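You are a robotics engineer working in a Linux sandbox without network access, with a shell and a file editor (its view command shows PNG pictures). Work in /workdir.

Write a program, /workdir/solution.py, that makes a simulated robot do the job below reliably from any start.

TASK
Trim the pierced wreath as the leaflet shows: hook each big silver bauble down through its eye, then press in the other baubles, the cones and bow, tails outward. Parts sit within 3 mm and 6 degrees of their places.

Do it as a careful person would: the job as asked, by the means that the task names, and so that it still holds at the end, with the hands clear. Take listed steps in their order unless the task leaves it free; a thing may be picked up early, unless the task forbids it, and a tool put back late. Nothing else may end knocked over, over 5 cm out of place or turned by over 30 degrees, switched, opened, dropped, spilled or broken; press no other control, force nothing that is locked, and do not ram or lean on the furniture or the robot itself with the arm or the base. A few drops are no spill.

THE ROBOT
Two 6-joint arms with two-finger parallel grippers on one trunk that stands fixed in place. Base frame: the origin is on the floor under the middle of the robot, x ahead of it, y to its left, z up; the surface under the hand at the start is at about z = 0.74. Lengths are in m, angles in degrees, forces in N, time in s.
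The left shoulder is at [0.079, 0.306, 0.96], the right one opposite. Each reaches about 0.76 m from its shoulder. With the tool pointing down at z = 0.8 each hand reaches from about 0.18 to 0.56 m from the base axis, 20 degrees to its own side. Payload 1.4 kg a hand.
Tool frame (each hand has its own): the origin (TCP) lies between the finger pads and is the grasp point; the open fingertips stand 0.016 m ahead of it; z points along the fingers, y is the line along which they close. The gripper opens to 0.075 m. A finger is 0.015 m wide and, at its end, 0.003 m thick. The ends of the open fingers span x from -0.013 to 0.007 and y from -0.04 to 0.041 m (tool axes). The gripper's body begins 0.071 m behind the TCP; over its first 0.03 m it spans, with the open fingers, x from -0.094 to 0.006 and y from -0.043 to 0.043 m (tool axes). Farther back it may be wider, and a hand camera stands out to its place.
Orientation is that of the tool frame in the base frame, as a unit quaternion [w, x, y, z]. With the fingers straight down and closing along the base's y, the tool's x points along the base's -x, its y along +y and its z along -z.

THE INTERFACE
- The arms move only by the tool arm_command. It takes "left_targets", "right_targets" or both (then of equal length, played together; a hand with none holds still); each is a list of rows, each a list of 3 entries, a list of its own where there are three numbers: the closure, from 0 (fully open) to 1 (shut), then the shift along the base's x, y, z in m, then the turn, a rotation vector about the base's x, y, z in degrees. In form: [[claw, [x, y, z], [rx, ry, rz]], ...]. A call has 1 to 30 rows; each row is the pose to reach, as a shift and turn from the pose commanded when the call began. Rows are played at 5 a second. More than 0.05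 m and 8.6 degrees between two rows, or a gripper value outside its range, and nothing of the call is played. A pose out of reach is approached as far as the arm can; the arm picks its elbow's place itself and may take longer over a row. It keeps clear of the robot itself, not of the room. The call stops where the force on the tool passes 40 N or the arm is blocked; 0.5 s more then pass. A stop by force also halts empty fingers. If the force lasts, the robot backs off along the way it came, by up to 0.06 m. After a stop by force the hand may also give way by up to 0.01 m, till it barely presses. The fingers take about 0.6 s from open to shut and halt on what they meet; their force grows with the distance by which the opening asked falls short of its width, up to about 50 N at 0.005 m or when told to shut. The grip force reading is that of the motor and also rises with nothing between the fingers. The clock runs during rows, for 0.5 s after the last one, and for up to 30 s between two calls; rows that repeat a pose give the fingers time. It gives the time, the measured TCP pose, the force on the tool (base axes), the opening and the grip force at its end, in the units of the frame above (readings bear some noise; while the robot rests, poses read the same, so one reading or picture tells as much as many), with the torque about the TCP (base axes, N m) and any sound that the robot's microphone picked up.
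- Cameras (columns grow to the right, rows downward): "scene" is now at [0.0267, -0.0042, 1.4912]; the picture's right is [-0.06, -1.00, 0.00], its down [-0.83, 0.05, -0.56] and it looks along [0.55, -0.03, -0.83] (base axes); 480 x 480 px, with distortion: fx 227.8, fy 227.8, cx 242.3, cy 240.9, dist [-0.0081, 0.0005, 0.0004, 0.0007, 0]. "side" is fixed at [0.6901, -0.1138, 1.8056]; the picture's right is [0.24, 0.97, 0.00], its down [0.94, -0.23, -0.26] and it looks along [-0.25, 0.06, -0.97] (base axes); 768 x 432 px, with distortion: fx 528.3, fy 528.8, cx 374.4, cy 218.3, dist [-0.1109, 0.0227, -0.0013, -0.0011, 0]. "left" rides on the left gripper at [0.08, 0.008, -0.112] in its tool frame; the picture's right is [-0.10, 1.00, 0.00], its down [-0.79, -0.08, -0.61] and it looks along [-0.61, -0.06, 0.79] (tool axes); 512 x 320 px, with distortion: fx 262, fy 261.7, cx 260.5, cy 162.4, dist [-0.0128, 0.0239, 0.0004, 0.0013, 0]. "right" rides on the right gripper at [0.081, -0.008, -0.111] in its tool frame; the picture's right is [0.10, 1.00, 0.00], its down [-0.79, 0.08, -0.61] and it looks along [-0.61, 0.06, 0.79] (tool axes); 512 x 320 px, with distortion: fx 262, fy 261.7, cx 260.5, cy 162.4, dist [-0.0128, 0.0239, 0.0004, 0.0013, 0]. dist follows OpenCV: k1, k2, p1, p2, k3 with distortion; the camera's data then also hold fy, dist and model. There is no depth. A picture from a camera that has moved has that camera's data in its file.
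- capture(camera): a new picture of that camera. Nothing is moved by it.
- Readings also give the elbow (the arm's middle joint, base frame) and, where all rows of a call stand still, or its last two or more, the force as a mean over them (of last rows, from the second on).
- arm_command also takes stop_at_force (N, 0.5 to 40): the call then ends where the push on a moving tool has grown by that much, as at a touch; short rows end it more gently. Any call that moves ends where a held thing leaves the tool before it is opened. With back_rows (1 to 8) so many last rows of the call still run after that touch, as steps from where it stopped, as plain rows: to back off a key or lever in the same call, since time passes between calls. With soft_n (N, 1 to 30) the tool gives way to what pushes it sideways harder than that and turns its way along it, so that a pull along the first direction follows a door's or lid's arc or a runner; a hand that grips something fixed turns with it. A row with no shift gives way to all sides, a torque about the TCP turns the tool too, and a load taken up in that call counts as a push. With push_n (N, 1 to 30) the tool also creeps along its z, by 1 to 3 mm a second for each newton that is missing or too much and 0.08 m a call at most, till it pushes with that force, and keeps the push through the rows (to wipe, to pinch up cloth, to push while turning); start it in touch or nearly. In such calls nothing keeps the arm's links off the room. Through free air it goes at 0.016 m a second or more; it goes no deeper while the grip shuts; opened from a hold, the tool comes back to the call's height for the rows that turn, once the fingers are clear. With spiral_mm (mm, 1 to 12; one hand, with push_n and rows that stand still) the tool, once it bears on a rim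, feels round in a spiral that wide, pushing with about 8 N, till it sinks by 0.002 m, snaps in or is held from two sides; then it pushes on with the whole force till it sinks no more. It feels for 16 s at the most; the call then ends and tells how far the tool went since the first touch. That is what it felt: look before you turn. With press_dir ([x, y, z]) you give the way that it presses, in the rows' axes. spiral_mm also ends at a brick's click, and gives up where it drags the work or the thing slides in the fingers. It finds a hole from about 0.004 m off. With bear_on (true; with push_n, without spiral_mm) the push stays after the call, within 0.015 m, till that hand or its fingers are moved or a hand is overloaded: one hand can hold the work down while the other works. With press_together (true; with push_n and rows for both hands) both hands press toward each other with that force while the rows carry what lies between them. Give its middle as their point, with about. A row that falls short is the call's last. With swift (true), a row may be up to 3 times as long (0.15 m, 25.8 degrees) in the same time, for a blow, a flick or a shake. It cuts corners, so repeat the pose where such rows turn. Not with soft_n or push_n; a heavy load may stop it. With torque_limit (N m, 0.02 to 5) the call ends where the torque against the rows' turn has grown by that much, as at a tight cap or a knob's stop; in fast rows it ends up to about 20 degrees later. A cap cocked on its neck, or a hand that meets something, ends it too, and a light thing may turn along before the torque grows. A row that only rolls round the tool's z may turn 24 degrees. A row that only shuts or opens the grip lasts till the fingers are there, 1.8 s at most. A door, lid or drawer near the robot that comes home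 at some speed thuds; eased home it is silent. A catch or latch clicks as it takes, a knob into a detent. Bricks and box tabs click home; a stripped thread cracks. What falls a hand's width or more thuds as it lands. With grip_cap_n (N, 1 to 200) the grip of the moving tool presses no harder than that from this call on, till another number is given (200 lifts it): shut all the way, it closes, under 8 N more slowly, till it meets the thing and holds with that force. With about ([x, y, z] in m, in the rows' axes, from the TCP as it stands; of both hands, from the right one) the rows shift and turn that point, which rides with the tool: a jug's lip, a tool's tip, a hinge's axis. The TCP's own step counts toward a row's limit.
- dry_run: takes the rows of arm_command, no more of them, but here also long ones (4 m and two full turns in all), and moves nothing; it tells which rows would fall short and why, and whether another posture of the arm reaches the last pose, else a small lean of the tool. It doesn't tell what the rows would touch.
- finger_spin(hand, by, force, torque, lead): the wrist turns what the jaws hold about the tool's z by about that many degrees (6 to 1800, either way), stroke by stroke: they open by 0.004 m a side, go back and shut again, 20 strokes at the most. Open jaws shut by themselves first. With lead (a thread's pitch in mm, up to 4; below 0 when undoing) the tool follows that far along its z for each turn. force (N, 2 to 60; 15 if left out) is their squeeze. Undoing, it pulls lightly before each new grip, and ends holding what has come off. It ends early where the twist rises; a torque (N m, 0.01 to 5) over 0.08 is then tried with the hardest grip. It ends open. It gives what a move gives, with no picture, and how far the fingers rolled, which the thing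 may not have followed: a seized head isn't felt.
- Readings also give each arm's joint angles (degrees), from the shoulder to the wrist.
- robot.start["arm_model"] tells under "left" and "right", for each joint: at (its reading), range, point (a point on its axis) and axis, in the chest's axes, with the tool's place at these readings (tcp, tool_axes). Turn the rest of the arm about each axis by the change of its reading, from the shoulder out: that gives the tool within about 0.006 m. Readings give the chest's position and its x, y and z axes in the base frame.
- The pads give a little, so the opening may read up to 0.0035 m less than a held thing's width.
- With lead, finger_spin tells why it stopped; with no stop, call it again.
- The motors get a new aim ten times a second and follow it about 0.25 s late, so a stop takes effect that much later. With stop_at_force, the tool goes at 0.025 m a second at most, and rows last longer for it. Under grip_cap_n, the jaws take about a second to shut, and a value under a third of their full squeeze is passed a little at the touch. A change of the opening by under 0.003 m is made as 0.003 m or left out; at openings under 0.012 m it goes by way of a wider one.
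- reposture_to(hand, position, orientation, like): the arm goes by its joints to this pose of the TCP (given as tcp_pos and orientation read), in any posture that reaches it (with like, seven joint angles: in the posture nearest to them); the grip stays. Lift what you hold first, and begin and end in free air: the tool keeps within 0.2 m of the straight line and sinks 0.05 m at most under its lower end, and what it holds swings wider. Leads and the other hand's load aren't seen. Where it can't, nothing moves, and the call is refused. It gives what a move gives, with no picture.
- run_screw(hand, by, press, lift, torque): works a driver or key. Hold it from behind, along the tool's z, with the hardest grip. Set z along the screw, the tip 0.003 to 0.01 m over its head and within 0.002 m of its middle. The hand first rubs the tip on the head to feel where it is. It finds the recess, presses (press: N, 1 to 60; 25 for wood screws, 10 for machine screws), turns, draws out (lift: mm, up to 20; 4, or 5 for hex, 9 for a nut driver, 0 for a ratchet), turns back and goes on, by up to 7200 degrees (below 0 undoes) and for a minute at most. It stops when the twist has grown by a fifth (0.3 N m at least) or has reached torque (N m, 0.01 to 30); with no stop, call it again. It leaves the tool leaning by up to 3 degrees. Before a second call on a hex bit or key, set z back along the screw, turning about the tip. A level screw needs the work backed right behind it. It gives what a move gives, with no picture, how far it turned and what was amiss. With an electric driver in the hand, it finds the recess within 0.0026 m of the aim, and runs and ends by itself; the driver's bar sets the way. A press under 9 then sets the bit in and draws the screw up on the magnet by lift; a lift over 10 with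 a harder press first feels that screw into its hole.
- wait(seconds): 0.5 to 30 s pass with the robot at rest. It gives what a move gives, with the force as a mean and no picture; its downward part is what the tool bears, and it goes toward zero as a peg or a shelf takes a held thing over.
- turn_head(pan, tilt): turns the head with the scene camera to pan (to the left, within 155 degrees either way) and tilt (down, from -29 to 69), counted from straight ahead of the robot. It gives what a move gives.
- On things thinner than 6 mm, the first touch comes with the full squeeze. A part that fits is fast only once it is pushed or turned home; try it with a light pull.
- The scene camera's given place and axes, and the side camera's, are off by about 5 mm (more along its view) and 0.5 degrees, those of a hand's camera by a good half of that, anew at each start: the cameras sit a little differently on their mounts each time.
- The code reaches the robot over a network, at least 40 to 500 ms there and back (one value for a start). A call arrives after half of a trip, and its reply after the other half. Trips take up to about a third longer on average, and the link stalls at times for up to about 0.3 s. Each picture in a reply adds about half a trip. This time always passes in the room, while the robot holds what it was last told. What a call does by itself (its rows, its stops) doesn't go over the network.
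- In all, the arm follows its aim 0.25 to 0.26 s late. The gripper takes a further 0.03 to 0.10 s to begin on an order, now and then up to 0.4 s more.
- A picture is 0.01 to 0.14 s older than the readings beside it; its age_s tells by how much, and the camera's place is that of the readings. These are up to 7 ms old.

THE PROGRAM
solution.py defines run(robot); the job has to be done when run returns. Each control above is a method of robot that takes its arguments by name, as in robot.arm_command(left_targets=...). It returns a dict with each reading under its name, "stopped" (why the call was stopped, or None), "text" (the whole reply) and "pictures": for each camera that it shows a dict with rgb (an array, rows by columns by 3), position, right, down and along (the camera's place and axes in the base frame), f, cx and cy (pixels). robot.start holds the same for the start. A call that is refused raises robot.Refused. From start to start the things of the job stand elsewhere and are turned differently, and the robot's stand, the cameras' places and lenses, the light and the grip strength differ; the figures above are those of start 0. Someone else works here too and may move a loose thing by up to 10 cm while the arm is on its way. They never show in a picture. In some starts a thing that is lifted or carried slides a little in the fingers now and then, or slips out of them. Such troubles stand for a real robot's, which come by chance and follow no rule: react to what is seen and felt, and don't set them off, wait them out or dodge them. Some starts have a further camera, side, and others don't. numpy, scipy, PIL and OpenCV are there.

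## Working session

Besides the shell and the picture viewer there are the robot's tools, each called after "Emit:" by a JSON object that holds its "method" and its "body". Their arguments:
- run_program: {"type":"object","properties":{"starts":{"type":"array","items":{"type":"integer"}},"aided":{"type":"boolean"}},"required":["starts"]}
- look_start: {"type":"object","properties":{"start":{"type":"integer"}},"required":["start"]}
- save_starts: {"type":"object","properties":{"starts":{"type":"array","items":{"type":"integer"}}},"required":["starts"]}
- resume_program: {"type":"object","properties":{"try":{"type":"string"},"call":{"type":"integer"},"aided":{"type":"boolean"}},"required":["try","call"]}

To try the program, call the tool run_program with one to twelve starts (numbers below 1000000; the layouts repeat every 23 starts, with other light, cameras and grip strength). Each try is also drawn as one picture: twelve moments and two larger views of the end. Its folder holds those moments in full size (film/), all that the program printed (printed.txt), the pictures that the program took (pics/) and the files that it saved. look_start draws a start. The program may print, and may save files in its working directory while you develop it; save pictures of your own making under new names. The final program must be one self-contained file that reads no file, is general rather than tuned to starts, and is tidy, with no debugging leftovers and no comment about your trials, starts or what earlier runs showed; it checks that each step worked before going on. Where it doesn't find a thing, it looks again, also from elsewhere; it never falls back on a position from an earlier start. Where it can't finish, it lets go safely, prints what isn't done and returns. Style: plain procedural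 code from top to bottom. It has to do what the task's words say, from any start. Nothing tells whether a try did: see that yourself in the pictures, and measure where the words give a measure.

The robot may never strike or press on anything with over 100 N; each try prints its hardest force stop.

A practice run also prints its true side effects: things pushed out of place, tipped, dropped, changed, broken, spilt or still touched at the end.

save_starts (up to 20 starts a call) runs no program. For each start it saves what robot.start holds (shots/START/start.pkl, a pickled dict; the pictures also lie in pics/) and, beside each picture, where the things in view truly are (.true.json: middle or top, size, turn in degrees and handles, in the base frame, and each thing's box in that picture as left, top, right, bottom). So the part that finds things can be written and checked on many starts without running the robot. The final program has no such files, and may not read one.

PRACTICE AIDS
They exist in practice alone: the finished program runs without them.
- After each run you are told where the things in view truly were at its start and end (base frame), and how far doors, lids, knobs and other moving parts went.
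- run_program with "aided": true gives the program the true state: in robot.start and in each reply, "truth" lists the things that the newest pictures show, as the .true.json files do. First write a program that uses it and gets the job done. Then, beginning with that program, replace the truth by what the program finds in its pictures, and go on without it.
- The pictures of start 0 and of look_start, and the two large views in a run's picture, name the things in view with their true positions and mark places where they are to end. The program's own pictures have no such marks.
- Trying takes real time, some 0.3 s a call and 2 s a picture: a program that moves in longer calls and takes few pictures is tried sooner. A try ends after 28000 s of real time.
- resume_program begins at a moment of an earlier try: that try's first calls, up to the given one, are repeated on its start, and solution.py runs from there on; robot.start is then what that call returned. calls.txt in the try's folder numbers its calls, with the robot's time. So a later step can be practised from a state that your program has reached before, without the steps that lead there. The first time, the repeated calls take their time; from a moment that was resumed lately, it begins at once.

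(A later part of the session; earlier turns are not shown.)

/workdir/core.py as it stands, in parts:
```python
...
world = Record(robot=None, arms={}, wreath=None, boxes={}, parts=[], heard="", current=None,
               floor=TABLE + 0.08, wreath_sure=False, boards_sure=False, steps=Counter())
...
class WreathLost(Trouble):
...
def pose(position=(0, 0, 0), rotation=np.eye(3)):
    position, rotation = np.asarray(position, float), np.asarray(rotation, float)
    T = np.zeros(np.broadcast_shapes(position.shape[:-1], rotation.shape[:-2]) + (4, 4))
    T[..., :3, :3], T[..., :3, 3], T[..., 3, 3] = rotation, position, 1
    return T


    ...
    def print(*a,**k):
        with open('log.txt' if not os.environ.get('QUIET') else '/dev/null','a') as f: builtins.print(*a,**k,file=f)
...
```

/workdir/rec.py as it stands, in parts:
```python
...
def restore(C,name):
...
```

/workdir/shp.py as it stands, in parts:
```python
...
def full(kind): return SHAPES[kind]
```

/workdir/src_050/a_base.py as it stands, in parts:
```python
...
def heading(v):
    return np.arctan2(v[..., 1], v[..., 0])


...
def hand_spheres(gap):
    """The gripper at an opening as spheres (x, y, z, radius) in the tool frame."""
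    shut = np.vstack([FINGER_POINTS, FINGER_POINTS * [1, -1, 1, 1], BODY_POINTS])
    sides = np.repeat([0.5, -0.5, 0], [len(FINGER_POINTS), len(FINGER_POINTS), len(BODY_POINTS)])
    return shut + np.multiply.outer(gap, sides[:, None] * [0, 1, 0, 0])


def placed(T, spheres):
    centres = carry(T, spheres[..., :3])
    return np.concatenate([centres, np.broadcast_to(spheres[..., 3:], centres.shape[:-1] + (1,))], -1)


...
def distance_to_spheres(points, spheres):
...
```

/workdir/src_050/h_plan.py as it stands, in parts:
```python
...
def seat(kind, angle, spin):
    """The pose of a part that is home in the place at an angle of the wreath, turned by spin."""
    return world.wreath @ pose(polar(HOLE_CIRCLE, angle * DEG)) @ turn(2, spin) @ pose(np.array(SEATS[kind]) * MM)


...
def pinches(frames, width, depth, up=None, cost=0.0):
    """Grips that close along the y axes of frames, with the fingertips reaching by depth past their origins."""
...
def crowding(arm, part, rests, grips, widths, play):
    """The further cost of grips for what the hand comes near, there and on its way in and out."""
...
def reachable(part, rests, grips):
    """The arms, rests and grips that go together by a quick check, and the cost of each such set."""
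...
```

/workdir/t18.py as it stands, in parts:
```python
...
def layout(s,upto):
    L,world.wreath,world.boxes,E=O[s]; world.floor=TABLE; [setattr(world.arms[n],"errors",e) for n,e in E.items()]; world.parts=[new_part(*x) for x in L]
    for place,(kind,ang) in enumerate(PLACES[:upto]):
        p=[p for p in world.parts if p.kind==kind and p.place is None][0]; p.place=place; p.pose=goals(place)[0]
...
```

```bash
cd /workdir && cat rec.py; cat > t75.py <<'E'
import sys,glob,re,ast,pickle,numpy as np
import core as C, rec
from core import *
for d in sorted(glob.glob('runs/050_start*')+glob.glob('runs/046_start*')):
    F=sorted(glob.glob(d+'/ck_*.pkl'),key=lambda f:int(re.search(r'ck_(\d+)',f).group(1)))
    L=[l for l in open(d+'/log.txt') if l.startswith('VERDICT')]
    if not L: continue
    V=ast.literal_eval(L[-1][8:]); rec.restore(C,F[-1]); row=[]
    for p in C.world.parts:
        if p.kind=='hook' and p.place is not None:
            R=C.world.wreath[:3,:3].T@p.pose[:3,:3]; h=np.degrees(np.arctan2(R[1,0]-R[0,1],R[0,0]+R[1,1]))
            v=[x for x in V if x[0]==p.place][0]
            row.append((p.place,round(h),round((h-(v[4]+120)+180)%360-180),v[3]))
    print(d,row)
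E
python3 t75.py
```

```text
# development wrapper: records every call and reply
import pickle,time,cv2,copy,numpy as np
class TimeUp(Exception): pass
class Rec:
    def __init__(s,robot): s.robot=robot; s.start=robot.start; s.Refused=robot.Refused; s.log=[]; s.truth=robot.start.get('truth'); s.n=0; s.last=robot.start; s.clock=0; s.known=[]; s.limit=1e9
    def __getattr__(s,name):
        f=getattr(s.robot,name)
        def g(**kw):
            s.n+=1; r=f(**kw)
            if r.get('truth'): s.truth=r['truth']; s.watch()
            if s.clock>s.limit: s.limit=1e9; raise TimeUp()
            s.last=r; s.clock=r.get('clock',s.clock)
            return r
        return g
    def watch(s):
        T=s.truth; d=lambda a,b:np.linalg.norm(np.subtract(a['centre'],b['centre']))+1e3*(a['name']!=b['name'])
        K=list(s.known); new=[]
        for t in T:
            k=min(K,key=lambda k:d(k,t),default=None)
            if k is not None and d(k,t)<.0016 and abs(k['tilt']-t['tilt'])<3: K.remove(k)
            else: new.append(t)
        for t in new:
            k=min(K,key=lambda k:d(k,t),default=None); total={'pierced wreath':1,'velvet bow':1,'stemmed pine cone':2}.get(t['name'],3)
            if k is not None and d(k,t)<10 and (d(k,t)<.02 or sum(x['name']==t['name'] for x in s.known)>=total):
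                K.remove(k); s.known.remove(k)
                with open('log.txt','a') as f: print('      MOVED',t['name'].split()[-2:],k['centre'],k['yaw'],k['tilt'],'->',t['centre'],t['yaw'],t['tilt'],'n',s.n,file=f)
            s.known.append(t)
def packview(v):
    d={k:x for k,x in vars(v).items() if k not in('rgb','free','arm') and isinstance(x,(np.ndarray,float,int,str))}
    d['gains']=v.arm.gains if v.arm else np.ones(3,np.float32); d['rgb']=cv2.imencode('.png',np.clip(v.rgb/d['gains']-11.5,0,255).astype(np.uint8))[1]; d['free']=cv2.imencode('.png',v.free.astype(np.uint8))[1]; d['arm']=v.arm.name if v.arm else None
    return d
def unpackview(d,C):
    v=C.Record(**d); v.cues={}; v.slack=d.get('slack',1); v.rgb=(cv2.imdecode(d['rgb'],1).astype(np.float32)+12)*d.get('gains',np.float32(1)); v.free=cv2.imdecode(d['free'],0).astype(np.float32); v.arm=C.world.arms.get(d['arm']); return v
def checkpoint(C,name,extra=None,only=None):
    """pickles the world; views are packed, shapes go by name"""
    class P(pickle.Pickler):
        def persistent_id(s,o):
            if isinstance(o,C.Record) and hasattr(o,'rgb'): return ('view',pickle.dumps(packview(o)))
            if isinstance(o,C.Record) and hasattr(o,'solids'): return ('shape',o.kind)
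            if o is C.world.robot: return ('robot',0)
    keep=[(p,p.views) for p in C.world.parts if p is not only and p is not getattr(C.world,'current',None)]
    for p,v in keep: p.views=[]
    w=dict(vars(C.world))
    if only is not None: w.pop('surveyed',None)
    with open(name,'wb') as f: P(f).dump((w,C.world.robot.n,extra))
    for p,v in keep: p.views=v
def restore(C,name):
    views=[]
    class U(pickle.Unpickler):
        def persistent_load(s,k):
            if k[0]=='shape': return C.SHAPES[k[1]]
            if k[0]=='robot': return C.world.robot
            d=pickle.loads(k[1]); v=unpackview(d,C); views.append((v,d['arm'])); return v
    w,n,extra=U(open(name,'rb')).load()
    vars(C.world).update(w)
    for v,a in views: v.arm=C.world.arms.get(a)
    if C.world.robot is not None: C.world.robot.n=n
    return extra
runs/046_start23 [(3, 120, 126, 0)]
runs/046_start24 [(3, 12, 148, 52), (4, 120, 126, 0)]
runs/046_start25 [(4, 121, 128, 0), (3, 120, 126, 0), (5, -165, 124, 0)]
runs/046_start26 [(4, 126, 126, 0), (5, -157, 125, 0)]
runs/046_start27 [(4, 120, 128, 0), (3, 120, 126, 0)]
runs/046_start28 [(5, -150, 124, 8), (3, 120, 126, 8), (4, 120, 127, 8)]
runs/046_start29 [(4, 120, 127, 0), (3, 30, 124, 0), (5, -165, 123, 0)]
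runs/046_start30 [(3, 120, 125, 0), (4, 120, 126, 0)]
runs/046_start31 [(3, 120, 127, 1)]
runs/046_start32 [(5, 165, 127, 0), (3, 120, 125, 0), (4, 120, 125, 0)]
runs/046_start33 [(3, 120, 127, 0), (5, 165, 127, 0)]
runs/046_start34 [(3, 60, 125, 0), (4, 120, 126, 0)]
runs/050_start35 [(3, 45, 127, 0), (5, -165, 125, 0), (4, 120, 126, 0)]
runs/050_start36 [(4, 120, 126, 0), (3, 120, 125, 0)]
runs/050_start37 [(3, 15, 126, 0), (5, -150, 128, 0), (4, 120, 129, 0)]
runs/050_start38 []
runs/050_start39 [(4, 120, 126, 0), (5, 165, 127, 0), (3, 120, 127, 0)]
runs/050_start40 [(4, -11, 123, 0), (3, 30, 125, 0)]
runs/050_start41 [(5, 180, 126, 0), (4, 120, 126, 0), (3, 120, 125, 0)]
runs/050_start42 [(3, 75, 127, 0), (4, 114, 125, 0), (5, -150, 122, 0)]
runs/050_start43 [(3, 120, 128, 0), (5, -150, 123, 0), (4, 120, 127, 0)]
runs/050_start44 [(5, -135, 123, 0), (3, 120, 126, 0), (4, 120, 125, 0)]
runs/050_start45 [(4, 142, 127, 6), (3, 120, 127, 0), (5, 120, 128, 0)]
runs/050_start46 [(4, 120, 127, 0), (5, -135, 126, 0), (3, 120, 127, 0)]
```

```bash
cd /workdir && cat t42.py; sed -n '/^def hand_spheres/,/^def /p' src/a_base.py; grep -n "FINGER_" src/a_base.py | head; sed -n '/^def lower/,$p' src/i_carry.py
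```

```text
from t18 import *
import resource,io
def short(s): return s
for s in map(int,sys.argv[1].split(',')):
    layout(s,0)
    for a in world.arms.values(): a.q=a.park
    for place in range(15):
        kind=PLACES[place][0]; g=goals(place)[0]
        P=[p for p in world.parts if p.kind==kind and p.place is None]
        if not P: continue
        p=min(P,key=lambda p:norm(p.pose[:3,3]-g[:3,3]))
        if kind in sys.argv[2]:
            for k in range(7):
                L=[]; C.print=lambda *a:L.append(' '.join(map(str,a))); t=time.time(); leg=find_way(p,goals(place)); x=''
                if leg and leg.taker:
                    p.holder,p.in_hand=leg.arm,inverse(leg.squared)
                    try: q=plan_meeting(p,leg.taker)
                    except Trouble as e: x='NO MEETING'
                    p.holder=None
                import re
                T=re.sub(r"edges \d+ legs|plan cost|[' ]|np.float64",'',L[-1]); cost=float(L[-1].split()[2]) if leg else 99
                if cost>float(sys.argv[3]) or x or len(L)>1: say(s,place,kind,np.round(p.pose[:2,3],2),T,x,'2nd'*(leg is not None and len(L)>1),'%.0fs'%(time.time()-t))
                if leg: break
                S=plan_stroke(p)
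                if S: p.pose=shifted(p.pose,S.shift); say('   ',L[-1])
                else: say(s,place,'NO STROKE')
        p.place=place; p.pose=g
def hand_spheres(gap):
    """The gripper at an opening as spheres (x, y, z, radius) in the tool frame."""
    shut = np.vstack([FINGER_POINTS, FINGER_POINTS * [1, -1, 1, 1], BODY_POINTS])
    sides = np.repeat([0.5, -0.5, 0], [len(FINGER_POINTS), len(FINGER_POINTS), len(BODY_POINTS)])
    return shut + np.multiply.outer(gap, sides[:, None] * [0, 1, 0, 0])


def placed(T, spheres):
220:FINGER_Z = np.array([-60, -51, -48, -42, -31, -20, -10, -2, 4, 9, 13, 16]) * MM
221:FINGER_FRONT = np.array([-96, -96, -80, -65, -50, -40, -30, -22.5, -17, -12.5, -9.5, -7]) * MM
222:FINGER_THICKNESS = np.array([23, 23, 21, 19, 14.5, 10.5, 7, 5.3, 4.3, 3.6, 3, 2.6]) * MM
223:FINGER_BACK = 7.5 * MM
224:FINGER_POINTS = np.array([[x, y, z, max(0, -z) / 15]
225:                          for z, front, thickness in zip(FINGER_Z, FINGER_FRONT, FINGER_THICKNESS)
226:                          for x in np.linspace(front, FINGER_BACK, 4 if z > 0 else 6) for y in (0, thickness)])
240:    shut = np.vstack([FINGER_POINTS, FINGER_POINTS * [1, -1, 1, 1], BODY_POINTS])
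241:    sides = np.repeat([0.5, -0.5, 0], [len(FINGER_POINTS), len(FINGER_POINTS), len(BODY_POINTS)])
def lower(part, rest, correction):
    """Bring a held part down to its rest; tells whether it went in."""
    arm, depth = part.holder, depth_of(part, rest)
    goal = inverse(correction) @ rest @ inverse(part.in_hand)
    tip = carry(part.in_hand, part.shape.marks[:1] * (part.kind != "silver"))[0]
    loose = part.kind == "silver" or not depth
    mouth = goal if loose else shifted(goal, (depth - MM) * UP)
    if joint_room(joints_for(arm, shifted(goal, np.multiply.outer([-0.003, depth + 0.012], UP)))).min() < 0:
        raise Trouble(f"the {arm.name} arm does not reach down")
    above = on_arc(arm, mouth, tip, 4.5 * MM)
    ready = short_of(arm, above, tip, 0.008 * UP)
    glide(arm, ready, tip)
    steer(arm, ready, tip, 1.5 * MM, 4 * MM)
    glide(arm, above, tip)
    steer(arm, above, tip)
    dev_show(arm, "above %s" % (miss_at(arm, above, tip) * np.repeat([1e3, 1 / DEG], 3)))  #D
    stays = sink(arm, shifted(mouth, -3 * MM * UP * (not loose)), tip)
    dev_show(arm, "sunk %s stays %.1f" % (miss_at(arm, mouth, tip) * np.repeat([1e3, 1 / DEG], 3), stays * 1e3))  #D
    if loose:
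        bear(arm, -3 * UP * (depth > 0), tip)
        dev_show(arm, "bears %s" % (miss_at(arm, goal, tip) * np.repeat([1e3, 1 / DEG], 3)))  #D
        return -miss_at(arm, goal, tip)[2] < 3 * MM
    for force in (2, 4, 7):
        if stays < 1.5 * MM:
            glide(arm, shifted(tool_of(arm), miss_at(arm, goal, tip)[2] * UP), tip, 0.003)
        bear(arm, -force * UP, tip)
        dev_show(arm, "bears %.1f %s" % (force, miss_at(arm, goal, tip) * np.repeat([1e3, 1 / DEG], 3)))  #D
        stays = -miss_at(arm, mouth, tip)[2] + 3 * MM
        if norm(miss_at(arm, goal, tip)[:2]) > 6 * MM:
            return False
        if -miss_at(arm, goal, tip)[2] < 0.45 * depth:
            return True
    return False


def press(part, arm, point):
    """Push down harder and harder till something snaps home. An aim far beyond the tool would stop the arm as blocked,
    so the pushes are short and no harder than its posture allows."""
    levers = leverage(arm, arm.q, point)[:3]
    most = 0.2 / norm(levers @ (levers[2] / STIFFNESS))
    part.presses += 1
    for force in (8, 14, 20, 26, 32):
        if "snap" not in world.heard and not part.snapped:
            bear(arm, -4 * UP, point, -min(force, most) * UP)
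            dev_show(arm, "press %d" % min(force, most))  #D
    relax(arm)


def has_snapped(part, place):
    """Whether a part was heard to snap home; it then counts as placed, unless it is to be turned a certain way."""
    part.snapped |= "snap" in world.heard
    if part.snapped and part.kind != "bow":
        part.place = place
    return part.snapped


def let_go(part):
    arm = part.holder
    part.pose, part.holder = tool_of(arm) @ part.in_hand, None
    back_off(arm, part.width, way_out(tool_of(arm)))


def hand_over(part, taker):
    """Pass a held part to the other hand, which takes it as planned."""
    giver, arm, width = part.holder, taker.arm, part.width
    meeting = plan_meeting(part, taker)
    make_way(giver, meeting)
    travel(giver, meeting)
    check_grip(part)
    tool = tool_of(giver)
    set_fingers(arm, taker.width + 2 * PASS_PLAY)
    travel(arm, joints_for(arm, tool @ part.in_hand @ taker.grip @ pose(-STANDOFF * UP)))
    part.views = [look(giver), view := look(arm)]
    view.slack = 3
    if by_legs(part, width):
        view.free = np.maximum(view.free, blot(view, [carry(tool @ part.in_hand, part.shape.solids[0])], 16))
    fit = fit_in_hand(part, part.views, tool, TURNS_IN_HAND)
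    print("  to pass", difference(inverse(tool) @ fit.pose, part.in_hand) * np.repeat([1e3, 1 / DEG], 3), fit.met, fit.expected, "proof %.0f" % proof_of(part.shape, fit), dev_truth(part))  #D
    dev_mark("pass", part, fit.pose, tool)  #D
    accept_in_hand(part, fit, tool)
    if room_between((part.in_hand @ taker.grip)[None], np.array([width]), np.array([taker.width]))[0] < MM:
        raise Trouble(f"the {part.kind} part has moved in the fingers")
    view.slack = 0.3
    T = fit_part(part, [view], fit.pose, spring(1.5 * MM, 0.3 * DEG), (6, 4, 3, 2)).pose
    close_on(part, taker, T, -(T @ taker.grip)[:3, 2], False)
    back_off(giver, width, -tool[:3, 2])


def check_eye(hook, place):
    """Make sure in the pictures of a held hook that the eye of the bauble in a place still lies over the hole."""
    bauble, home = part_at(place), goals(place)[0]
    fit = fit_part(bauble, hook.views, home, spring(MM, [3 * DEG, 3 * DEG, 10 * DEG]))
    off, proof = carry(fit.pose, bauble.shape.marks)[0] - carry(home, bauble.shape.marks)[0], proof_of(bauble.shape, fit)
    print("  eye", off * 1e3, fit.met, fit.expected, "proof %.0f" % proof)  #D
    gone = fit.met[0] < 0.4 * fit.expected[0] - 10 or proof < -14
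    if (gone or proof > 9 and norm(off[:2]) > 3.5 * MM) and not bauble.doubted:
        bauble.doubted, bauble.place = True, None
        set_down(hook)
        raise Trouble("the silver bauble's eye is not over the hole")


def put(part, leg, place):
    """Carry a held part to its next rest on the way to a place, and leave it there."""
    arm = part.holder
    for _ in range(4):
        if leg.taker:
            return hand_over(part, leg.taker)
        depth = depth_of(part, leg.rest)
        hover = joints_for(arm, shifted(leg.rest, (depth + 0.016) * UP) @ inverse(part.in_hand))
        make_way(arm, hover)
        travel(arm, hover)
        check_grip(part)
        if not depth:
            check_boards([look(arm)])
        correction = measure_in_hand(part) if depth else np.eye(4)
        leg.rest = spun_to_suit(part, leg.rest)
        if norm(difference(inverse(correction) @ leg.rest, tool_of(arm) @ part.in_hand)[3:]) < 5 * DEG:
            break
        leg = plan(part, goals(place)) or leg
    else:
        raise Trouble(f"the {part.kind} part keeps turning in the fingers")
    if leg.home and part.kind == "hook":
        check_eye(part, place - 3)
    world.heard = ""
    if not lower(part, shifted(leg.rest, leg.lift * UP), correction):
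        relax(arm)
        draw_out(part)
        raise Trouble(f"the {part.kind} part does not go in")
    if leg.home and not leg.lift and part.kind != "silver":
        press(part, arm, carry(part.in_hand, part.shape.marks[:1])[0])
    home = leg.home and has_snapped(part, place)
    print("  left at", difference(correction @ tool_of(arm) @ part.in_hand, leg.rest) * np.repeat([1e3, 1 / DEG], 3))  #D
    let_go(part)
    part.pose, part.failures = shifted(leg.rest, leg.lift * UP * (leg.home and not home)), 0


def turn_home(part, place, correction):
    """Turn a gripped part that already stands in its place till it is as it should be, and press it home."""
    arm, pivot = part.holder, carry(part.in_hand, part.shape.marks[:1] * [1, 1, 0.5] * (part.kind != "silver"))[0]
    rest = nearest_goal(part, place)
    goal = inverse(correction) @ rest @ inverse(part.in_hand)
    level = shifted(goal, (MM - miss_at(arm, goal, pivot)[2]) * UP)
    world.heard = ""
    glide(arm, level, pivot)
    steer(arm, level, pivot, MM, 3 * MM)
    dev_show(arm, "turned %s" % (miss_at(arm, goal, pivot) * np.repeat([1e3, 1 / DEG], 3)))  #D
    bear(arm, -3 * UP, pivot)
    if part.kind != "silver":
        press(part, arm, pivot)
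        has_snapped(part, place)
    let_go(part)
    part.pose = rest


def set_down(part):
    """Leave a held part on a free spot of the table, however it is held; a ball inside the ring, where it cannot roll off."""
    if is_inserted(part):
        return let_go(part)
    arm, count = part.holder, 2000
    T = np.concatenate([turn(2, any_angles(count)) @ tool_of(arm), downward(count, 40 * DEG)])
    inside = np.arange(2 * count) % 4 < 1
    T[:, :2, 3] = world.wreath[:2, 3] + random.uniform([-0.2, -0.4], [0.15, 0.3], (2 * count, 2)) * (1 - 0.9 * inside[:, None])
    spheres = placed(T, np.vstack([hand_spheres(arm.gap + 0.008), load_spheres(arm)]))
    drop = (spheres[..., 2] - spheres[..., 3]).min(1) - TABLE - 0.003
    T[:, 2, 3], spheres[..., 2] = T[:, 2, 3] - drop, spheres[..., 2] - drop[:, None]
    centres = (T @ part.in_hand)[:, :3, 3]
    heights, within = support(centres)
    q, hover = joints_for(arm, T), joints_for(arm, shifted(T, APPROACH * UP))
    room = np.min([room_of(spheres, part, 0.02), within / 3, link_room(arm, q, part)], 0) - (heights > TABLE)
    effort = strain(q) + strain(hover) + joint_distance(arm.q, np.nan_to_num(q)) / 4 - inside * (part.shape.radius > 0)
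    best = np.argmax(np.minimum(room, 0.02) - 10 * np.maximum(0.004 - room, 0) - 0.5 * centres[:, 2] - effort / 100)
    make_way(arm, hover[best])
    travel(arm, hover[best])
    glide(arm, T[best])
    let_go(part)
    part.pose[2, 3] = min(part.pose[2, 3], TABLE + part.shape.core + 0.005)


def poke(part, place):
    """Press a part that stands in its place home with the fingertips."""
    rest = nearest_goal(part, place)
    leg = plan_poke(part, rest)
    arm, correction = leg.arm, approach(part, leg, leg.width)
    T = inverse(correction) @ part.pose
    point = carry(inverse(leg.grip), np.array([POKES[part.kind][0]]) * MM)[0]
    goal = pose(carry(T @ leg.grip, point[None])[0], (rest @ leg.grip)[:3, :3]) @ pose(-point)
    near = on_arc(arm, goal, point, 3.5 * MM)
    ready = short_of(arm, near, point, 0.012 * UP)
    glide(arm, ready, point, 0.008)
    steer(arm, ready, point, 1.5 * MM, 4 * MM)
    glide(arm, near, point)
    steer(arm, near, point, MM, 2 * MM)
    world.heard = ""
    dev_show(arm, "poke from %s" % (miss_at(arm, goal, point) * np.repeat([1e3, 1 / DEG], 3)))  #D
    sink(arm, goal, point)
    bear(arm, -3 * UP, point)
    press(part, arm, point)
    if has_snapped(part, place):
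        part.pose = rest
    glide(arm, shifted(tool_of(arm), 0.015 * UP))
    glide(arm, shifted(goal, APPROACH * UP), PINCH, 0.008)
```

```bash
cd /workdir && sed -n '1,/^def lower/p' src/i_carry.py; cat t18.py
```

```text
# ---------------------------------------------------------------- taking and putting

FIRM_GRIP, LEG_GRIP, LIGHT_GRIP = 35, 12, 8
GIVE = {"hook": 2 * MM}
TURNS_IN_HAND = (0, 9, -9, 18, -18, 30, -30, 44, -44)


def approach(part, leg, gap):
    """Bring the open hand over a part and see from there just where it is; gives the correction to the wreath's frame."""
    arm, goal = leg.arm, part.pose @ leg.grip
    hover = joints_for(arm, shifted(goal, APPROACH * way_out(goal)))
    make_way(arm, hover)
    set_fingers(arm, gap)
    travel(arm, hover)
    check_boards([view := look(arm)])
    correction = register(view) if is_on_wreath(part.pose) else np.eye(4)
    fit = fit_part(part, [view], part.pose, spring([1.2 * MM, 1.2 * MM, 0.4 * MM], 0.7 * DEG), (6, 4, 3, 2))
    print("  before the grip", difference(fit.pose, part.pose) * np.repeat([1e3, 1 / DEG], 3), fit.met, fit.expected)  #D
    if fit.met.sum() < 0.35 * fit.expected.sum():
        raise Trouble(f"the {part.kind} part has moved")
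    part.pose = settled(part.shape, fit.pose)
    return correction


def touch_down(arm, goal):
    """Lower the fingertips onto what lies under the pose goal; if they slide or stay high, do it again."""
    aimed = goal
    for attempts_left in (2, 1, 0):
        near = on_arc(arm, aimed, PINCH, 2.5 * MM)
        glide(arm, near)
        steer(arm, near, PINCH, MM, 2 * MM)
        sink(arm, aimed, PINCH)
        bear(arm, -3 * UP, PINCH)
        if miss_at(arm, goal, PINCH)[2] < -1.5 * MM:
            bear(arm, -5 * UP, PINCH)
        relax(arm)
        miss = miss_at(arm, goal, PINCH)[:3]
        if miss[2] < -(4 + 2 * attempts_left) * MM:
            raise Trouble(f"the {arm.name} hand does not get down")
        if norm(miss[:2]) < 2 * MM and miss[2] > -2.5 * MM or not attempts_left:
            return
        print("  slid", miss * 1e3)  #D
        glide(arm, shifted(tool_of(arm), 4 * MM * UP))
        aimed = shifted(aimed, miss * [0.5, 0.5, 0])


def reach_in(arm, goal, way, low):
    """Bring the hand into a pose from the given way; where that is low, down till the fingertips touch."""
    ready = short_of(arm, goal, PINCH, 0.022 * way)
    glide(arm, ready, PINCH, 0.008)
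    steer(arm, ready, PINCH, 1.5 * MM, 5 * MM)
    if low:
        touch_down(arm, goal)
    else:
        glide(arm, goal)
        steer(arm, goal, PINCH, MM, 2 * MM)
    dev_show(arm, "at grip %s" % (miss_at(arm, goal, PINCH) * np.repeat([1e3, 1 / DEG], 3)))  #D


def is_low(part, leg):
    """Whether the fingertips come down on what the part lies on."""
    return placed(part.pose @ leg.grip, hand_spheres(leg.width))[:, 2].min() - support(part.pose[None, :3, 3])[0][0] < 2 * MM


def is_askew(leg):
    return norm(difference(leg.grip, leg.squared)[3:]) > 3 * DEG


def back_off(arm, width, way):
    """Open the fingers a little beyond a width and draw them back along a way."""
    relax(arm)
    set_fingers(arm, max(arm.gap + 0.002, width) + 2 * RELEASE)
    start = tool_of(arm)
    glide(arm, short_of(arm, start, PINCH, 0.022 * way))
    glide(arm, shifted(start, APPROACH * way), PINCH, 0.008)


def close_on(part, leg, T, way, low):
    """Bring the fingers around a part at the pose T and shut them on it."""
    arm = leg.arm
    try:
        reach_in(arm, T @ leg.grip, way, low)
        off = difference(inverse(tool_of(arm)) @ T, inverse(leg.grip))
        set_fingers(arm, 0, grip_cap_n=LIGHT_GRIP if is_askew(leg) else LEG_GRIP if by_legs(part, leg.width) else FIRM_GRIP)
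        dev_show(arm, "closed on %.1f" % (leg.width * 1e3))  #D
        if not leg.width - GIVE.get(part.kind, 0.005) < arm.gap < leg.width + 0.003 + 0.002 * is_askew(leg):
            raise Trouble(f"the {part.kind} part was not gripped as planned")
    except Trouble:
        back_off(arm, leg.width + PLAY, way)
        raise
    part.holder, part.width, part.gap = arm, leg.width, arm.gap
    part.in_hand = nudged(inverse(leg.grip), off * [1, 0, not low, 0, 1, 0])


def take(part, leg):
    """Grip a part as planned; gives the correction from the arm's frame to the wreath's."""
    correction = approach(part, leg, leg.width + 2 * PLAY)
    T = inverse(correction) @ part.pose
    close_on(part, leg, T, way_out(T @ leg.grip), is_low(part, leg))
    return correction


def rake(part, stroke):
    """Push or draw a lying part with the fingertips to where it is easier to grip."""
    arm, correction = stroke.arm, approach(part, stroke, stroke.width)
    start, low = inverse(correction) @ part.pose @ stroke.grip, is_low(part, stroke)
    try:
        reach_in(arm, start, way_out(start), low)
        part.pose, part.strokes = stroke.rests[0], part.strokes + 1
        for shift in np.linspace(0, stroke.shift, int(norm(stroke.shift) / 0.025) + 2)[1:]:
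            glide(arm, shifted(start, shift - low * MM * UP), PINCH, 0.004)
        dev_show(arm, "raked %s" % (miss_at(arm, shifted(start, stroke.shift), PINCH)[:3] * 1e3))  #D
    finally:
        end = tool_of(arm)
        glide(arm, shifted(end, 0.01 * way_up(end) - 0.002 * unit(stroke.shift)))
        glide(arm, shifted(end, APPROACH * way_up(end)), PINCH, 0.008)


def has_slipped(part):
    """Whether the fingers have closed further on a held part: it may then hang in them any way, or be gone."""
    return abs(part.holder.gap - part.gap) > 0.001 + 0.05 * part.gap


def check_grip(part):
    if has_slipped(part):
        raise Trouble(f"the {part.kind} part has slipped in the fingers")


def set_upright(part):
    """Right a gripped part that leans in a hole: if it were pulled so, it would jam and take the hole along."""
    arm = part.holder
    pivot = carry(part.in_hand, part.shape.marks[:1] + 0.01 * UP)[0]
    lean = np.cross((tool_of(arm) @ part.in_hand)[:3, 2], UP)
    if norm(lean) > 1.5 * DEG:
        goal = nudged(tool_of(arm) @ pose(pivot), np.r_[MM * UP, lean]) @ pose(-pivot)
        glide(arm, goal, pivot)
        steer(arm, goal, pivot, MM, 3 * MM)


def is_inserted(part):
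    """Whether the stem or leg of a held part is in a hole of the wreath."""
    return part.kind != "silver" and depth_of(part, tool_of(part.holder) @ part.in_hand) > 3 * MM


def draw_out(part):
    """Draw a held part straight up from the wreath; if that comes along, put it back and let go."""
    arm, inserted = part.holder, is_inserted(part)
    start, tip = tool_of(arm), carry(part.in_hand, part.shape.marks[:1])[0]
    glide(arm, shifted(start, (depth_of(part, start @ part.in_hand) + 0.01) * UP), tip, 0.003)
    if inserted:
        world.wreath_sure = False
        try:
            register(look(arm))
        except WreathLost:
            glide(arm, start, tip)
            let_go(part)
            raise


def lift(part, leg):
    """Lift a gripped part; if it slips, put it back."""
    arm, standing = part.holder, part.kind != "silver" and part.pose[2, 2] > np.cos(15 * DEG)
    start, tip = tool_of(arm), carry(part.in_hand, part.shape.marks[:1])[0] if standing else PINCH
    if standing:
        set_upright(part)
    upright = tool_of(arm)
    if is_inserted(part):
        draw_out(part)
    try:
        glide(arm, shifted(upright, 0.04 * way_up(upright)), tip, 0.004 if standing else 0.007)
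        if is_askew(leg):
            set_fingers(arm, 0, grip_cap_n=FIRM_GRIP)
            part.gap, part.in_hand = max(arm.gap, part.width - 0.002), inverse(leg.squared)
        check_grip(part)
    except Trouble:
        glide(arm, shifted(start, 0.002 * UP), tip)
        let_go(part)
        raise
    part.presses, part.snapped = 0, False


def clear_of_hand(arm, eyes, points):
    """Whether the line of sight from each eye through each point passes the arm's gripper with a margin."""
    frame = inverse(tool_of(arm))
    eyes, points = carry(frame, eyes)[:, None], carry(frame, points)
    clear = np.ones((len(eyes), len(points)), bool)
    for piece in gripper_pieces(arm.gap) + BODY_PIECES:
        faces = np.unique(ConvexHull(piece).equations.round(5), axis=0)
        slope = (points - eyes) @ faces[:, :3].T + 1e-12
        meets = (2.5 * MM - faces[:, 3] - eyes @ faces[:, :3].T) / slope
        clear &= np.where(slope < 0, meets, 0).max(-1) > np.where(slope > 0, meets, np.inf).min(-1)
    return clear


def watch(part, fit):
    """A picture of a held part's stem, leg or eye from the other hand, across the way in which its fit is doubtful."""
    holder, arm = part.holder, other_arm(part.holder)
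    marks = carry(tool_of(holder) @ part.in_hand, np.linspace(part.shape.marks[0], part.shape.root, 6))
    q, cameras = standpoints(arm, marks[2], 0.14, 0.42, 72 * DEG)
    eyes, earlier = cameras[:, :3, 3], unit(np.array([view.pose[:3, 3] for view in part.views]) - marks[2])
    sights, doubtful = unit(eyes - marks[2]), np.r_[np.linalg.eigh(tip_doubt(part, fit))[1][:, 1], 0]
    across = np.cross(doubtful, unit(marks[0] - marks[-1])) if part.kind != "silver" else UP
    shown = clear_of_hand(holder, eyes, marks) * (0.5 + 0.5 * plain_behind(eyes, marks))
    body = placed(tool_of(holder) @ part.in_hand, part.shape.spheres[part.shape.spheres[:, 3] > 0.01])
    shown *= np.array([in_sight(mark, eyes, body) for mark in marks]).T
    merit = (5 * np.abs(sights @ across) + 4 * np.minimum(norm(sights[:, None] - earlier).min(1), 0.5)
             - norm(eyes - marks[2]) / 0.07)
    best = safe_ones(arm, q, merit + 10 * shown.mean(1), 80)
    covers = np.vstack([body] + part_spheres())
    shown = [(shown[i] * in_sight(eyes[i], marks, covers)).mean() for i in best]
    return look_from_best(arm, q[best], merit[best] + 10 * np.array(shown))


def fit_in_hand(part, views, tool, angles):
    """The best fit of a held part, which may have slid in the fingers or turned about the line between them."""
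    R, free = np.kron(np.eye(2), tool[:3, :3]), 8 * DEG if part.kind in ("red", "gold") or part.width < 0.005 else 2 * DEG
    stiffness = R @ spring([1.5 * MM, 0.4 * MM * views[0].slack, 1.5 * MM], [free, 5 * DEG, free]) @ R.T
    fits, merits = [], []
    for angle in angles:
        turned = pose(PINCH) @ turn(1, angle * DEG) @ pose(-PINCH)
        fits.append(fit := fit_part(part, views, tool @ turned @ part.in_hand, stiffness))
        merits.append(merit_of(part.shape, fit) - abs(angle) / 4)
        if is_certain(part, fit) and angle == 0:
            break
    return fits[np.argmax(merits)]


def tip_doubt(part, fit):
    """The covariance of where a fit has the part's tip, as seen from above."""
    lever = np.c_[np.eye(3), np.cross(np.eye(3), fit.pose[:3, :3] @ part.shape.marks[0]).T][:2]
    return lever @ fit.covariance @ lever.T


def is_certain(part, fit):
    """Whether a fit has clearly met the part's stem, leg or eye, from sides enough to tell where its tip is."""
    return proof_of(part.shape, fit) > 9 and np.linalg.eigvalsh(tip_doubt(part, fit))[1] < (1.1 * MM) ** 2


def accept_in_hand(part, fit, tool):
    """Go by a fit of a held part from now on; if that is poor, the part counts as slipped."""
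    if share_met(fit) < 0.3:
        part.gap = OPENING
        raise Trouble(f"the {part.kind} part is not seen in the fingers")
    part.in_hand = inverse(tool) @ fit.pose


def measure_in_hand(part):
    """See from both hands how a part sits in the fingers; gives the correction from the arm's frame to the wreath's."""
    arm = part.holder
    part.views = [look(arm)]
    correction = register(part.views[0])
    tool = correction @ tool_of(arm)
    fit = fit_in_hand(part, part.views, tool, [0])
    for _ in range(3):
        try:
            part.views.append(view := watch(part, fit))
        except Trouble as trouble:
            print(trouble)
            continue
        register(view)
        fit = fit_in_hand(part, part.views, tool, TURNS_IN_HAND)
        print("  in hand", difference(inverse(tool) @ fit.pose, part.in_hand) * np.repeat([1e3, 1 / DEG], 3), fit.met, fit.expected, "proof %.0f" % proof_of(part.shape, fit), "doubt", np.linalg.eigvalsh(tip_doubt(part, fit)) ** .5 * 1e3, dev_truth(part))  #D
        if is_certain(part, fit):
            break
    dev_mark("hand", part, fit.pose, tool)  #D
    if not world.wreath_sure and not any(view.registered for view in part.views):
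        raise WreathLost("the wreath is not made out")
    accept_in_hand(part, fit, tool)
    return correction


def depth_of(part, rest):
    """How far a part at rest reaches into the wreath."""
    spheres = placed(rest, part.shape.spheres)
    return max(WREATH_TOP - (spheres[:, 2] - spheres[:, 3]).min(), 0) * is_on_wreath(rest)


def spun_to_suit(part, rest):
    """A resting pose of a round part, spun about its axis so that the hand turns least."""
    if part.kind in ROUND:
        R = rest[:3, :3].T @ (tool_of(part.holder) @ part.in_hand)[:3, :3]
        return rest @ turn(2, np.arctan2(R[1, 0] - R[0, 1], R[0, 0] + R[1, 1]))
    return rest


def lower(part, rest, correction):
from dv import *
rec.restore(C,f'runs/016_start10/ck.pkl')
O=pickle.load(open('v/layouts2.pkl','rb'))
def layout(s,upto):
    L,world.wreath,world.boxes,E=O[s]; world.floor=TABLE; [setattr(world.arms[n],"errors",e) for n,e in E.items()]; world.parts=[new_part(*x) for x in L]
    for place,(kind,ang) in enumerate(PLACES[:upto]):
        p=[p for p in world.parts if p.kind==kind and p.place is None][0]; p.place=place; p.pose=goals(place)[0]
if __name__=='__main__':
  for s in (10,0,3):
    layout(s,3); p=[p for p in world.parts if p.kind=='hook'][0]
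    R=stations(p); G,W=sample_grips(p.shape); G=G[W>.015]; W=W[W>.015]
    ang=np.arctan2(-G[:,2,2],np.abs(G[:,1,2]))/DEG   # tilt toward the legs when lying
    cam=np.sign(-G[:,2,0]*0+G[:,2,0])  # camera on the bead's side
    for name,sel in (('up',R[:,2,2]>.9),('lying table',(R[:,2,2]<.1)&(R[:,2,3]<.76)),('lying board',(R[:,2,2]<.1)&(R[:,2,3]>.76))):
        Q=R[sel][:120]
        for arm in world.arms.values():
            r,g=np.indices((len(Q),len(G))).reshape(2,-1); T=Q[r]@G[g]; ok=(T[:,2,2]<-.3)&np.isfinite(strain(joints_for(arm,T))); r,g=r[ok],g[ok]
            c=crowding(arm,p,Q[r],G[g],W[g],np.full(len(g),PLAY)); f=np.isfinite(c)
            for sg in (1,-1):
                m=cam[g]==sg
                print(s,name,len(Q),arm.name,sg,'reach',np.histogram(ang[g][m],np.arange(20,75,5))[0],'free',np.histogram(ang[g][m&f],np.arange(20,75,5))[0])
```

```bash
cd /workdir && cat src/g_hands.py
```

```text
# ---------------------------------------------------------------- fine moves

# Joints stick and then slip, the elbow by several millimetres, so near the work it is kept still.
JOINT_SETS = np.array(list(itertools.product((False, True), repeat=6)))[1:]
SLIP = np.array([0.06, 0.15, 0.4, 0.14, 0.17, 0.12])
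SHOULDER, ELBOW = np.eye(6)[1], np.eye(6)[2]
PINCH = np.array([0, 0, 0.01])


def way_up(T):
    """Straight up from a pose, or slanting forward where the trunk hangs over it."""
    return unit(UP + np.multiply.outer(between(T[..., 0, 3], 0.23, 0.19), [0.7, 0, 0]))


def way_out(T):
    """The steepest direction in which the open fingers at the tool pose T can leave what lies between them."""
    return unit(way_up(T) - T[..., :3, 1] * (T[..., :3, 1] * way_up(T)).sum(-1, keepdims=True))


def creep(arm, waypoints):
    """Pass through close joint waypoints. Moving joints are led by their friction, which is learnt on the spot;
    the aims of the others are put in the middle of it, so that they do not slip."""
    goal = waypoints[-1]
    moving = np.abs(goal - arm.q) > 0.03 * DEG
    way = (np.sign(goal - arm.q) * moving).astype(int)
    goal, joints = goal + 0.8 * (way - arm.lean) * moving * UNLOADED * BACKLASH, np.arange(6)
    lead = friction_lag(arm, goal, way * [1.1, 1.15, 1, 1, 0.9, 0.9]) + arm.leads[way, joints]
    aims = [arm.aim]
    for q in [*waypoints[:-1], goal]:
        aims += ramp(arm, aims[-1], np.where(moving, q, arm.q) + lead, 0.4)
    play(arm, aims[1:] + aims[-1:] * 3)
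    arm.way = way
    arm.leads[way, joints] += np.clip(0.8 * (goal - arm.q), -0.3 * DEG, 0.5 * DEG) * moving


def miss_at(arm, goal, point):
    """The step from the tool to the pose goal, taken at a point that is given in the tool frame."""
    return difference(goal @ pose(point), tool_of(arm) @ pose(point))


def leverage(arm, q, point):
    """How a point of the tool moves and turns with each joint."""
    return jacobian(arm, q, carry(true_tool(arm, q), point[None])[0])


def steer(arm, goal, point, across=0.6 * MM, along=2 * MM):
    """Bring a point of the tool finely to a pose, moving only the joints that are worth it.
    It may miss by so much across and along the arc on which the shoulder moves it."""
    arc = unit(leverage(arm, arm.q, point)[:3, 1])
    weights = np.eye(6) * 2 / DEG
    weights[:3, :3] = 2 * (np.eye(3) / across + np.outer(arc, arc) * (1 / along - 1 / across))
    for _ in range(10):
        miss = weights @ miss_at(arm, goal, point)
        if norm(miss[:3]) < 2 and norm(miss[3:]) < 3.5:
            return True
        A = weights @ leverage(arm, arm.q, point) * DEG
        parts = A * JOINT_SETS[:, None, :]
        steps = np.linalg.solve(np.swapaxes(parts, 1, 2) @ parts + 2 * np.eye(6), (miss @ parts)[..., None])[..., 0]
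        costs = ((steps @ A.T - miss) ** 2).sum(1) + 2 * (steps ** 2).sum(1) + JOINT_SETS @ (SLIP ** 2 * (A ** 2).sum(0))
        creep(arm, [arm.q + steps[costs.argmin()] * DEG])
    return False


def elbow_still(arm, q, goal, point):
    """Joint angles near q, with the same elbow, that put a point of the tool where the pose goal has it."""
    weights = np.repeat([1 / (0.3 * MM), 1 / DEG], 3)
    for _ in range(4):
        miss = difference(goal @ pose(point), true_tool(arm, q, arm.lean) @ pose(point)) * weights
        q = q + np.linalg.lstsq(leverage(arm, q, point) * weights[:, None] * (1 - ELBOW), miss, rcond=None)[0]
    return q, norm(miss)


def glide(arm, goal, point=PINCH, step=0.005):
    """Move a point of the tool on a straight line to a pose nearby, with the elbow still if that will do."""
    start = tool_of(arm) @ pose(point)
    change = difference(goal @ pose(point), start)
    count = int(max(norm(change[:3]) / step, norm(change[3:]) * 0.1 / step)) + 1
    poses = nudged(start, np.linspace(0, 1, count + 1)[:, None] * change) @ pose(-point)
    if elbow_still(arm, arm.q, goal, point)[1] < 1.6:
        line = np.array([elbow_still(arm, arm.q, T, point)[0] for T in poses])
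    else:
        line = joints_for(arm, poses, arm.lean)
    if joint_room(line).min() < -DEG:
        raise Trouble(f"the {arm.name} arm cannot go straight on")
    creep(arm, line[1:] - line[0] + arm.q)


def short_of(arm, goal, point, shift):
    """The pose, off the pose goal by a shift, from which the tool gets there with the elbow still."""
    q, turned = elbow_still(arm, joints_for(arm, goal, arm.lean), shifted(goal, shift), point)
    return true_tool(arm, q, arm.lean) if turned < 4 and joint_room(q) > 0 else shifted(goal, shift)


def on_arc(arm, goal, point, rise):
    """The pose, higher than the pose goal by rise, from which the shoulder alone lowers the tool there."""
    q = joints_for(arm, goal, arm.lean)
    return true_tool(arm, q + SHOULDER * rise / leverage(arm, q, point)[2, 1], arm.lean)


def sink(arm, goal, point):
    """Lower the tool by the shoulder alone, gently, to the height of the pose goal; gives how far it stays above."""
    for _ in range(3):
        above = -miss_at(arm, goal, point)[2]
        if above > 0.4 * MM:
            creep(arm, [arm.q - SHOULDER * above / leverage(arm, arm.q, point)[2, 1]])
    return -miss_at(arm, goal, point)[2]


def aim_to_press(arm, q, force, point):
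    """The aim at which the soft joints, at the angles q, press with a force at a point of the tool."""
    give = leverage(arm, q, point)[:3].T @ force / STIFFNESS
    return np.clip(q + give + friction_lag(arm, q, np.clip(give / DEG, -1, 1)), *LIMITS)


def bear(arm, force, point, peak=None):
    """Press with a force at a point of the tool, after a short push with the force peak if one is given."""
    arm.way, arm.leads = np.zeros(6), np.minimum(np.abs(arm.leads), 0.3 * DEG) * np.sign(arm.leads)
    aims, pace = [arm.aim], 0.3 if peak is None else 0.6
    for push in [force] if peak is None else [peak, force]:
        aims += ramp(arm, aims[-1], aim := aim_to_press(arm, arm.q, push, point), pace) + [aim] * 3
    play(arm, aims[1:])


def relax(arm):
    """Take all force off the tool."""
    bear(arm, np.zeros(3), np.zeros(3))
```

```bash
cd /workdir && cat > t76.py <<'E'
from t18 import *
np.set_printoptions(precision=1,suppress=True,linewidth=220)
for s in range(23):
    row=''
    for place in (3,4,5):
        layout(s,place); p=[p for p in world.parts if p.kind=='hook' and p.place is None][0]
        rest=seat('hook',PLACES[place][1],126*DEG)
        for lo,hi in ((-1,2),(2,5)):
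            G,W,_=pinches(at(3000,[lo,0,1],(0,0),[hi,0,1]),0.0079,(1.5,4))
            hand=placed(G,hand_spheres(W)); ok=(distance_to_spheres(hand[...,:3].reshape(-1,3),p.shape.spheres).reshape(len(G),-1)-hand[...,3]).min(1)>-1.5*MM
            G,W=G[ok],W[ok]
            a,r,g,c=reachable(p,rest[None],G)
            for i,arm in enumerate(world.arms.values()):
                o=a==i
                if o.any():
                    k=c[o]+crowding(arm,p,rest[None][0*g[o]],G[g[o]],W[g[o]],np.full(o.sum(),RELEASE)); b=k.argmin()
                    row+=' %s%4.1f/%2.0f'%(arm.name[0],k[b],np.degrees(np.arccos(-(rest@G[g[o][b]])[2,2]))) if np.isfinite(k[b]) else ' %s  xx   '%arm.name[0]
                else: row+=' %s  --   '%arm.name[0]
            row+=' ;'
        row+=' |'
    say('%2d'%s,np.round(world.wreath[:2,3]*100),'%4.0f'%(heading(world.wreath[:3,0])/DEG),row)
E
python3 t76.py
```

```text
 0 [52. -1.]  -90  l  --    r 1.8/ 7 ; l  --    r 1.1/ 9 ; | l 1.0/ 5 r  xx    ; l 1.0/ 4 r 2.5/34 ; | l  --    r  xx    ; l  --    r  xx    ; |
 1 [47.  9.]  -90  l 2.7/14 r 2.1/ 9 ; l 1.8/12 r 1.3/10 ; | l 1.0/ 2 r  xx    ; l 1.0/ 3 r  xx    ; | l  xx    r  xx    ; l  xx    r  xx    ; |
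 2 [42. -6.]  -90  l  --    r 1.1/ 8 ; l  --    r 1.0/ 3 ; | l 1.0/ 4 r 1.0/11 ; l 1.0/ 1 r 1.0/12 ; | l  --    r  xx    ; l  --    r 2.6/19 ; |
 3 [53.  0.]   -2  l  --    r  --    ; l  --    r  --    ; | l 1.1/25 r 1.0/ 1 ; l 1.0/17 r 1.0/ 1 ; | l 1.2/44 r  --    ; l 1.1/31 r  --    ; |
 4 [42.  4.]  -90  l 1.7/ 6 r 1.3/ 3 ; l 1.2/ 7 r 1.0/ 2 ; | l 1.0/ 4 r 2.1/29 ; l 1.0/ 4 r 1.4/29 ; | l  xx    r  xx    ; l 2.6/20 r  xx    ; |
 5 [46. -6.]  -90  l  --    r 1.2/ 3 ; l  --    r 1.0/ 2 ; | l 1.0/ 1 r 1.1/21 ; l 1.0/ 2 r 1.0/21 ; | l  --    r  xx    ; l  --    r  xx    ; |
 6 [50.  8.]  -91  l  xx    r 2.3/13 ; l  xx    r 1.6/15 ; | l 1.0/ 2 r  xx    ; l 1.0/ 4 r  xx    ; | l  xx    r  xx    ; l  xx    r  xx    ; |
 7 [47. -6.]  -90  l  --    r 1.3/ 4 ; l  --    r 1.0/ 2 ; | l 1.0/ 2 r 1.0/19 ; l 1.0/ 5 r 1.0/21 ; | l  --    r  xx    ; l  --    r  xx    ; |
 8 [52.  4.]  -90  l  --    r 2.1/ 9 ; l  --    r 1.2/11 ; | l 1.0/ 4 r  xx    ; l 1.0/ 6 r  xx    ; | l  --    r  xx    ; l  --    r  xx    ; |
 9 [41.  9.]  -90  l 1.2/ 8 r 1.3/ 0 ; l 1.0/ 2 r 1.0/ 0 ; | l 1.0/ 5 r  xx    ; l 1.0/ 5 r 3.6/34 ; | l 2.1/12 r  xx    ; l 1.3/11 r  xx    ; |
10 [42. -7.]  -90  l  --    r 1.1/ 5 ; l  --    r 1.0/ 7 ; | l 1.0/ 0 r 1.0/10 ; l 1.0/ 2 r 1.0/13 ; | l  --    r  xx    ; l  --    r 2.7/20 ; |
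11 [51.  0.]  -89  l  --    r 1.8/ 7 ; l  --    r 1.1/ 8 ; | l 1.0/10 r  xx    ; l 1.0/ 9 r 2.6/33 ; | l  --    r  xx    ; l  --    r  xx    ; |
12 [42.  4.]  -90  l 1.7/ 6 r 1.2/ 4 ; l 1.3/ 8 r 1.0/ 2 ; | l 1.0/ 2 r 1.9/26 ; l 1.0/ 3 r 1.3/29 ; | l  xx    r  xx    ; l 2.8/20 r  xx    ; |
13 [37. -6.]  -90  l  --    r 1.1/11 ; l  --    r 1.0/ 1 ; | l 1.0/ 1 r 1.0/ 8 ; l 1.0/ 4 r 1.0/ 7 ; | l  xx    r 2.6/12 ; l  xx    r 1.6/14 ; |
14 [51. 16.]  -90  l 1.8/ 7 r  xx    ; l 1.2/ 8 r  xx    ; | l 1.0/ 6 r  --    ; l 1.0/ 0 r  --    ; | l  xx    r  --    ; l  xx    r  --    ; |
15 [42.  9.]  -90  l 1.1/ 7 r 1.4/ 2 ; l 1.0/ 4 r 1.0/ 4 ; | l 1.0/ 3 r  xx    ; l 1.0/ 1 r  xx    ; | l 2.3/13 r  xx    ; l 1.6/13 r  xx    ; |
16 [37. -2.]   -3  l 1.3/34 r 1.2/14 ; l 1.1/31 r 1.0/ 5 ; | l 1.1/15 r 1.0/17 ; l 1.0/13 r 1.0/17 ; | l 1.2/41 r 1.4/ 5 ; l 1.1/29 r 1.0/ 5 ; |
17 [41.  1.]  -88  l  --    r 1.2/ 5 ; l  --    r 1.0/ 2 ; | l 1.0/ 3 r 1.1/19 ; l 1.0/ 4 r 1.0/19 ; | l  xx    r  xx    ; l  xx    r  xx    ; |
18 [42.  8.]  -89  l 1.2/ 2 r 1.2/ 2 ; l 1.0/ 5 r 1.0/ 1 ; | l 1.0/ 3 r  xx    ; l 1.0/ 1 r 2.8/33 ; | l 2.8/10 r  xx    ; l 1.7/14 r  xx    ; |
19 [52.  9.]  -90  l  xx    r  xx    ; l  xx    r 2.2/19 ; | l 1.0/ 7 r  xx    ; l 1.0/ 2 r  xx    ; | l  xx    r  --    ; l  xx    r  --    ; |
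20 [42.  9.]  -90  l 1.3/ 4 r 1.5/ 4 ; l 1.0/ 3 r 1.1/ 3 ; | l 1.0/ 3 r  xx    ; l 1.0/ 1 r  xx    ; | l 3.3/13 r  xx    ; l 2.0/17 r  xx    ; |
21 [52. -6.]  -90  l  --    r 1.4/ 2 ; l  --    r 1.0/ 2 ; | l 1.1/20 r 1.5/24 ; l 1.0/19 r 1.1/25 ; | l  --    r  xx    ; l  --    r  xx    ; |
22 [45.  5.]   96  l 1.3/33 r 1.3/33 ; l 1.1/30 r 1.1/32 ; | l  --    r 1.1/19 ; l  --    r 1.0/18 ; | l 1.1/10 r 1.2/42 ; l 1.0/ 5 r 1.1/36 ; |
```

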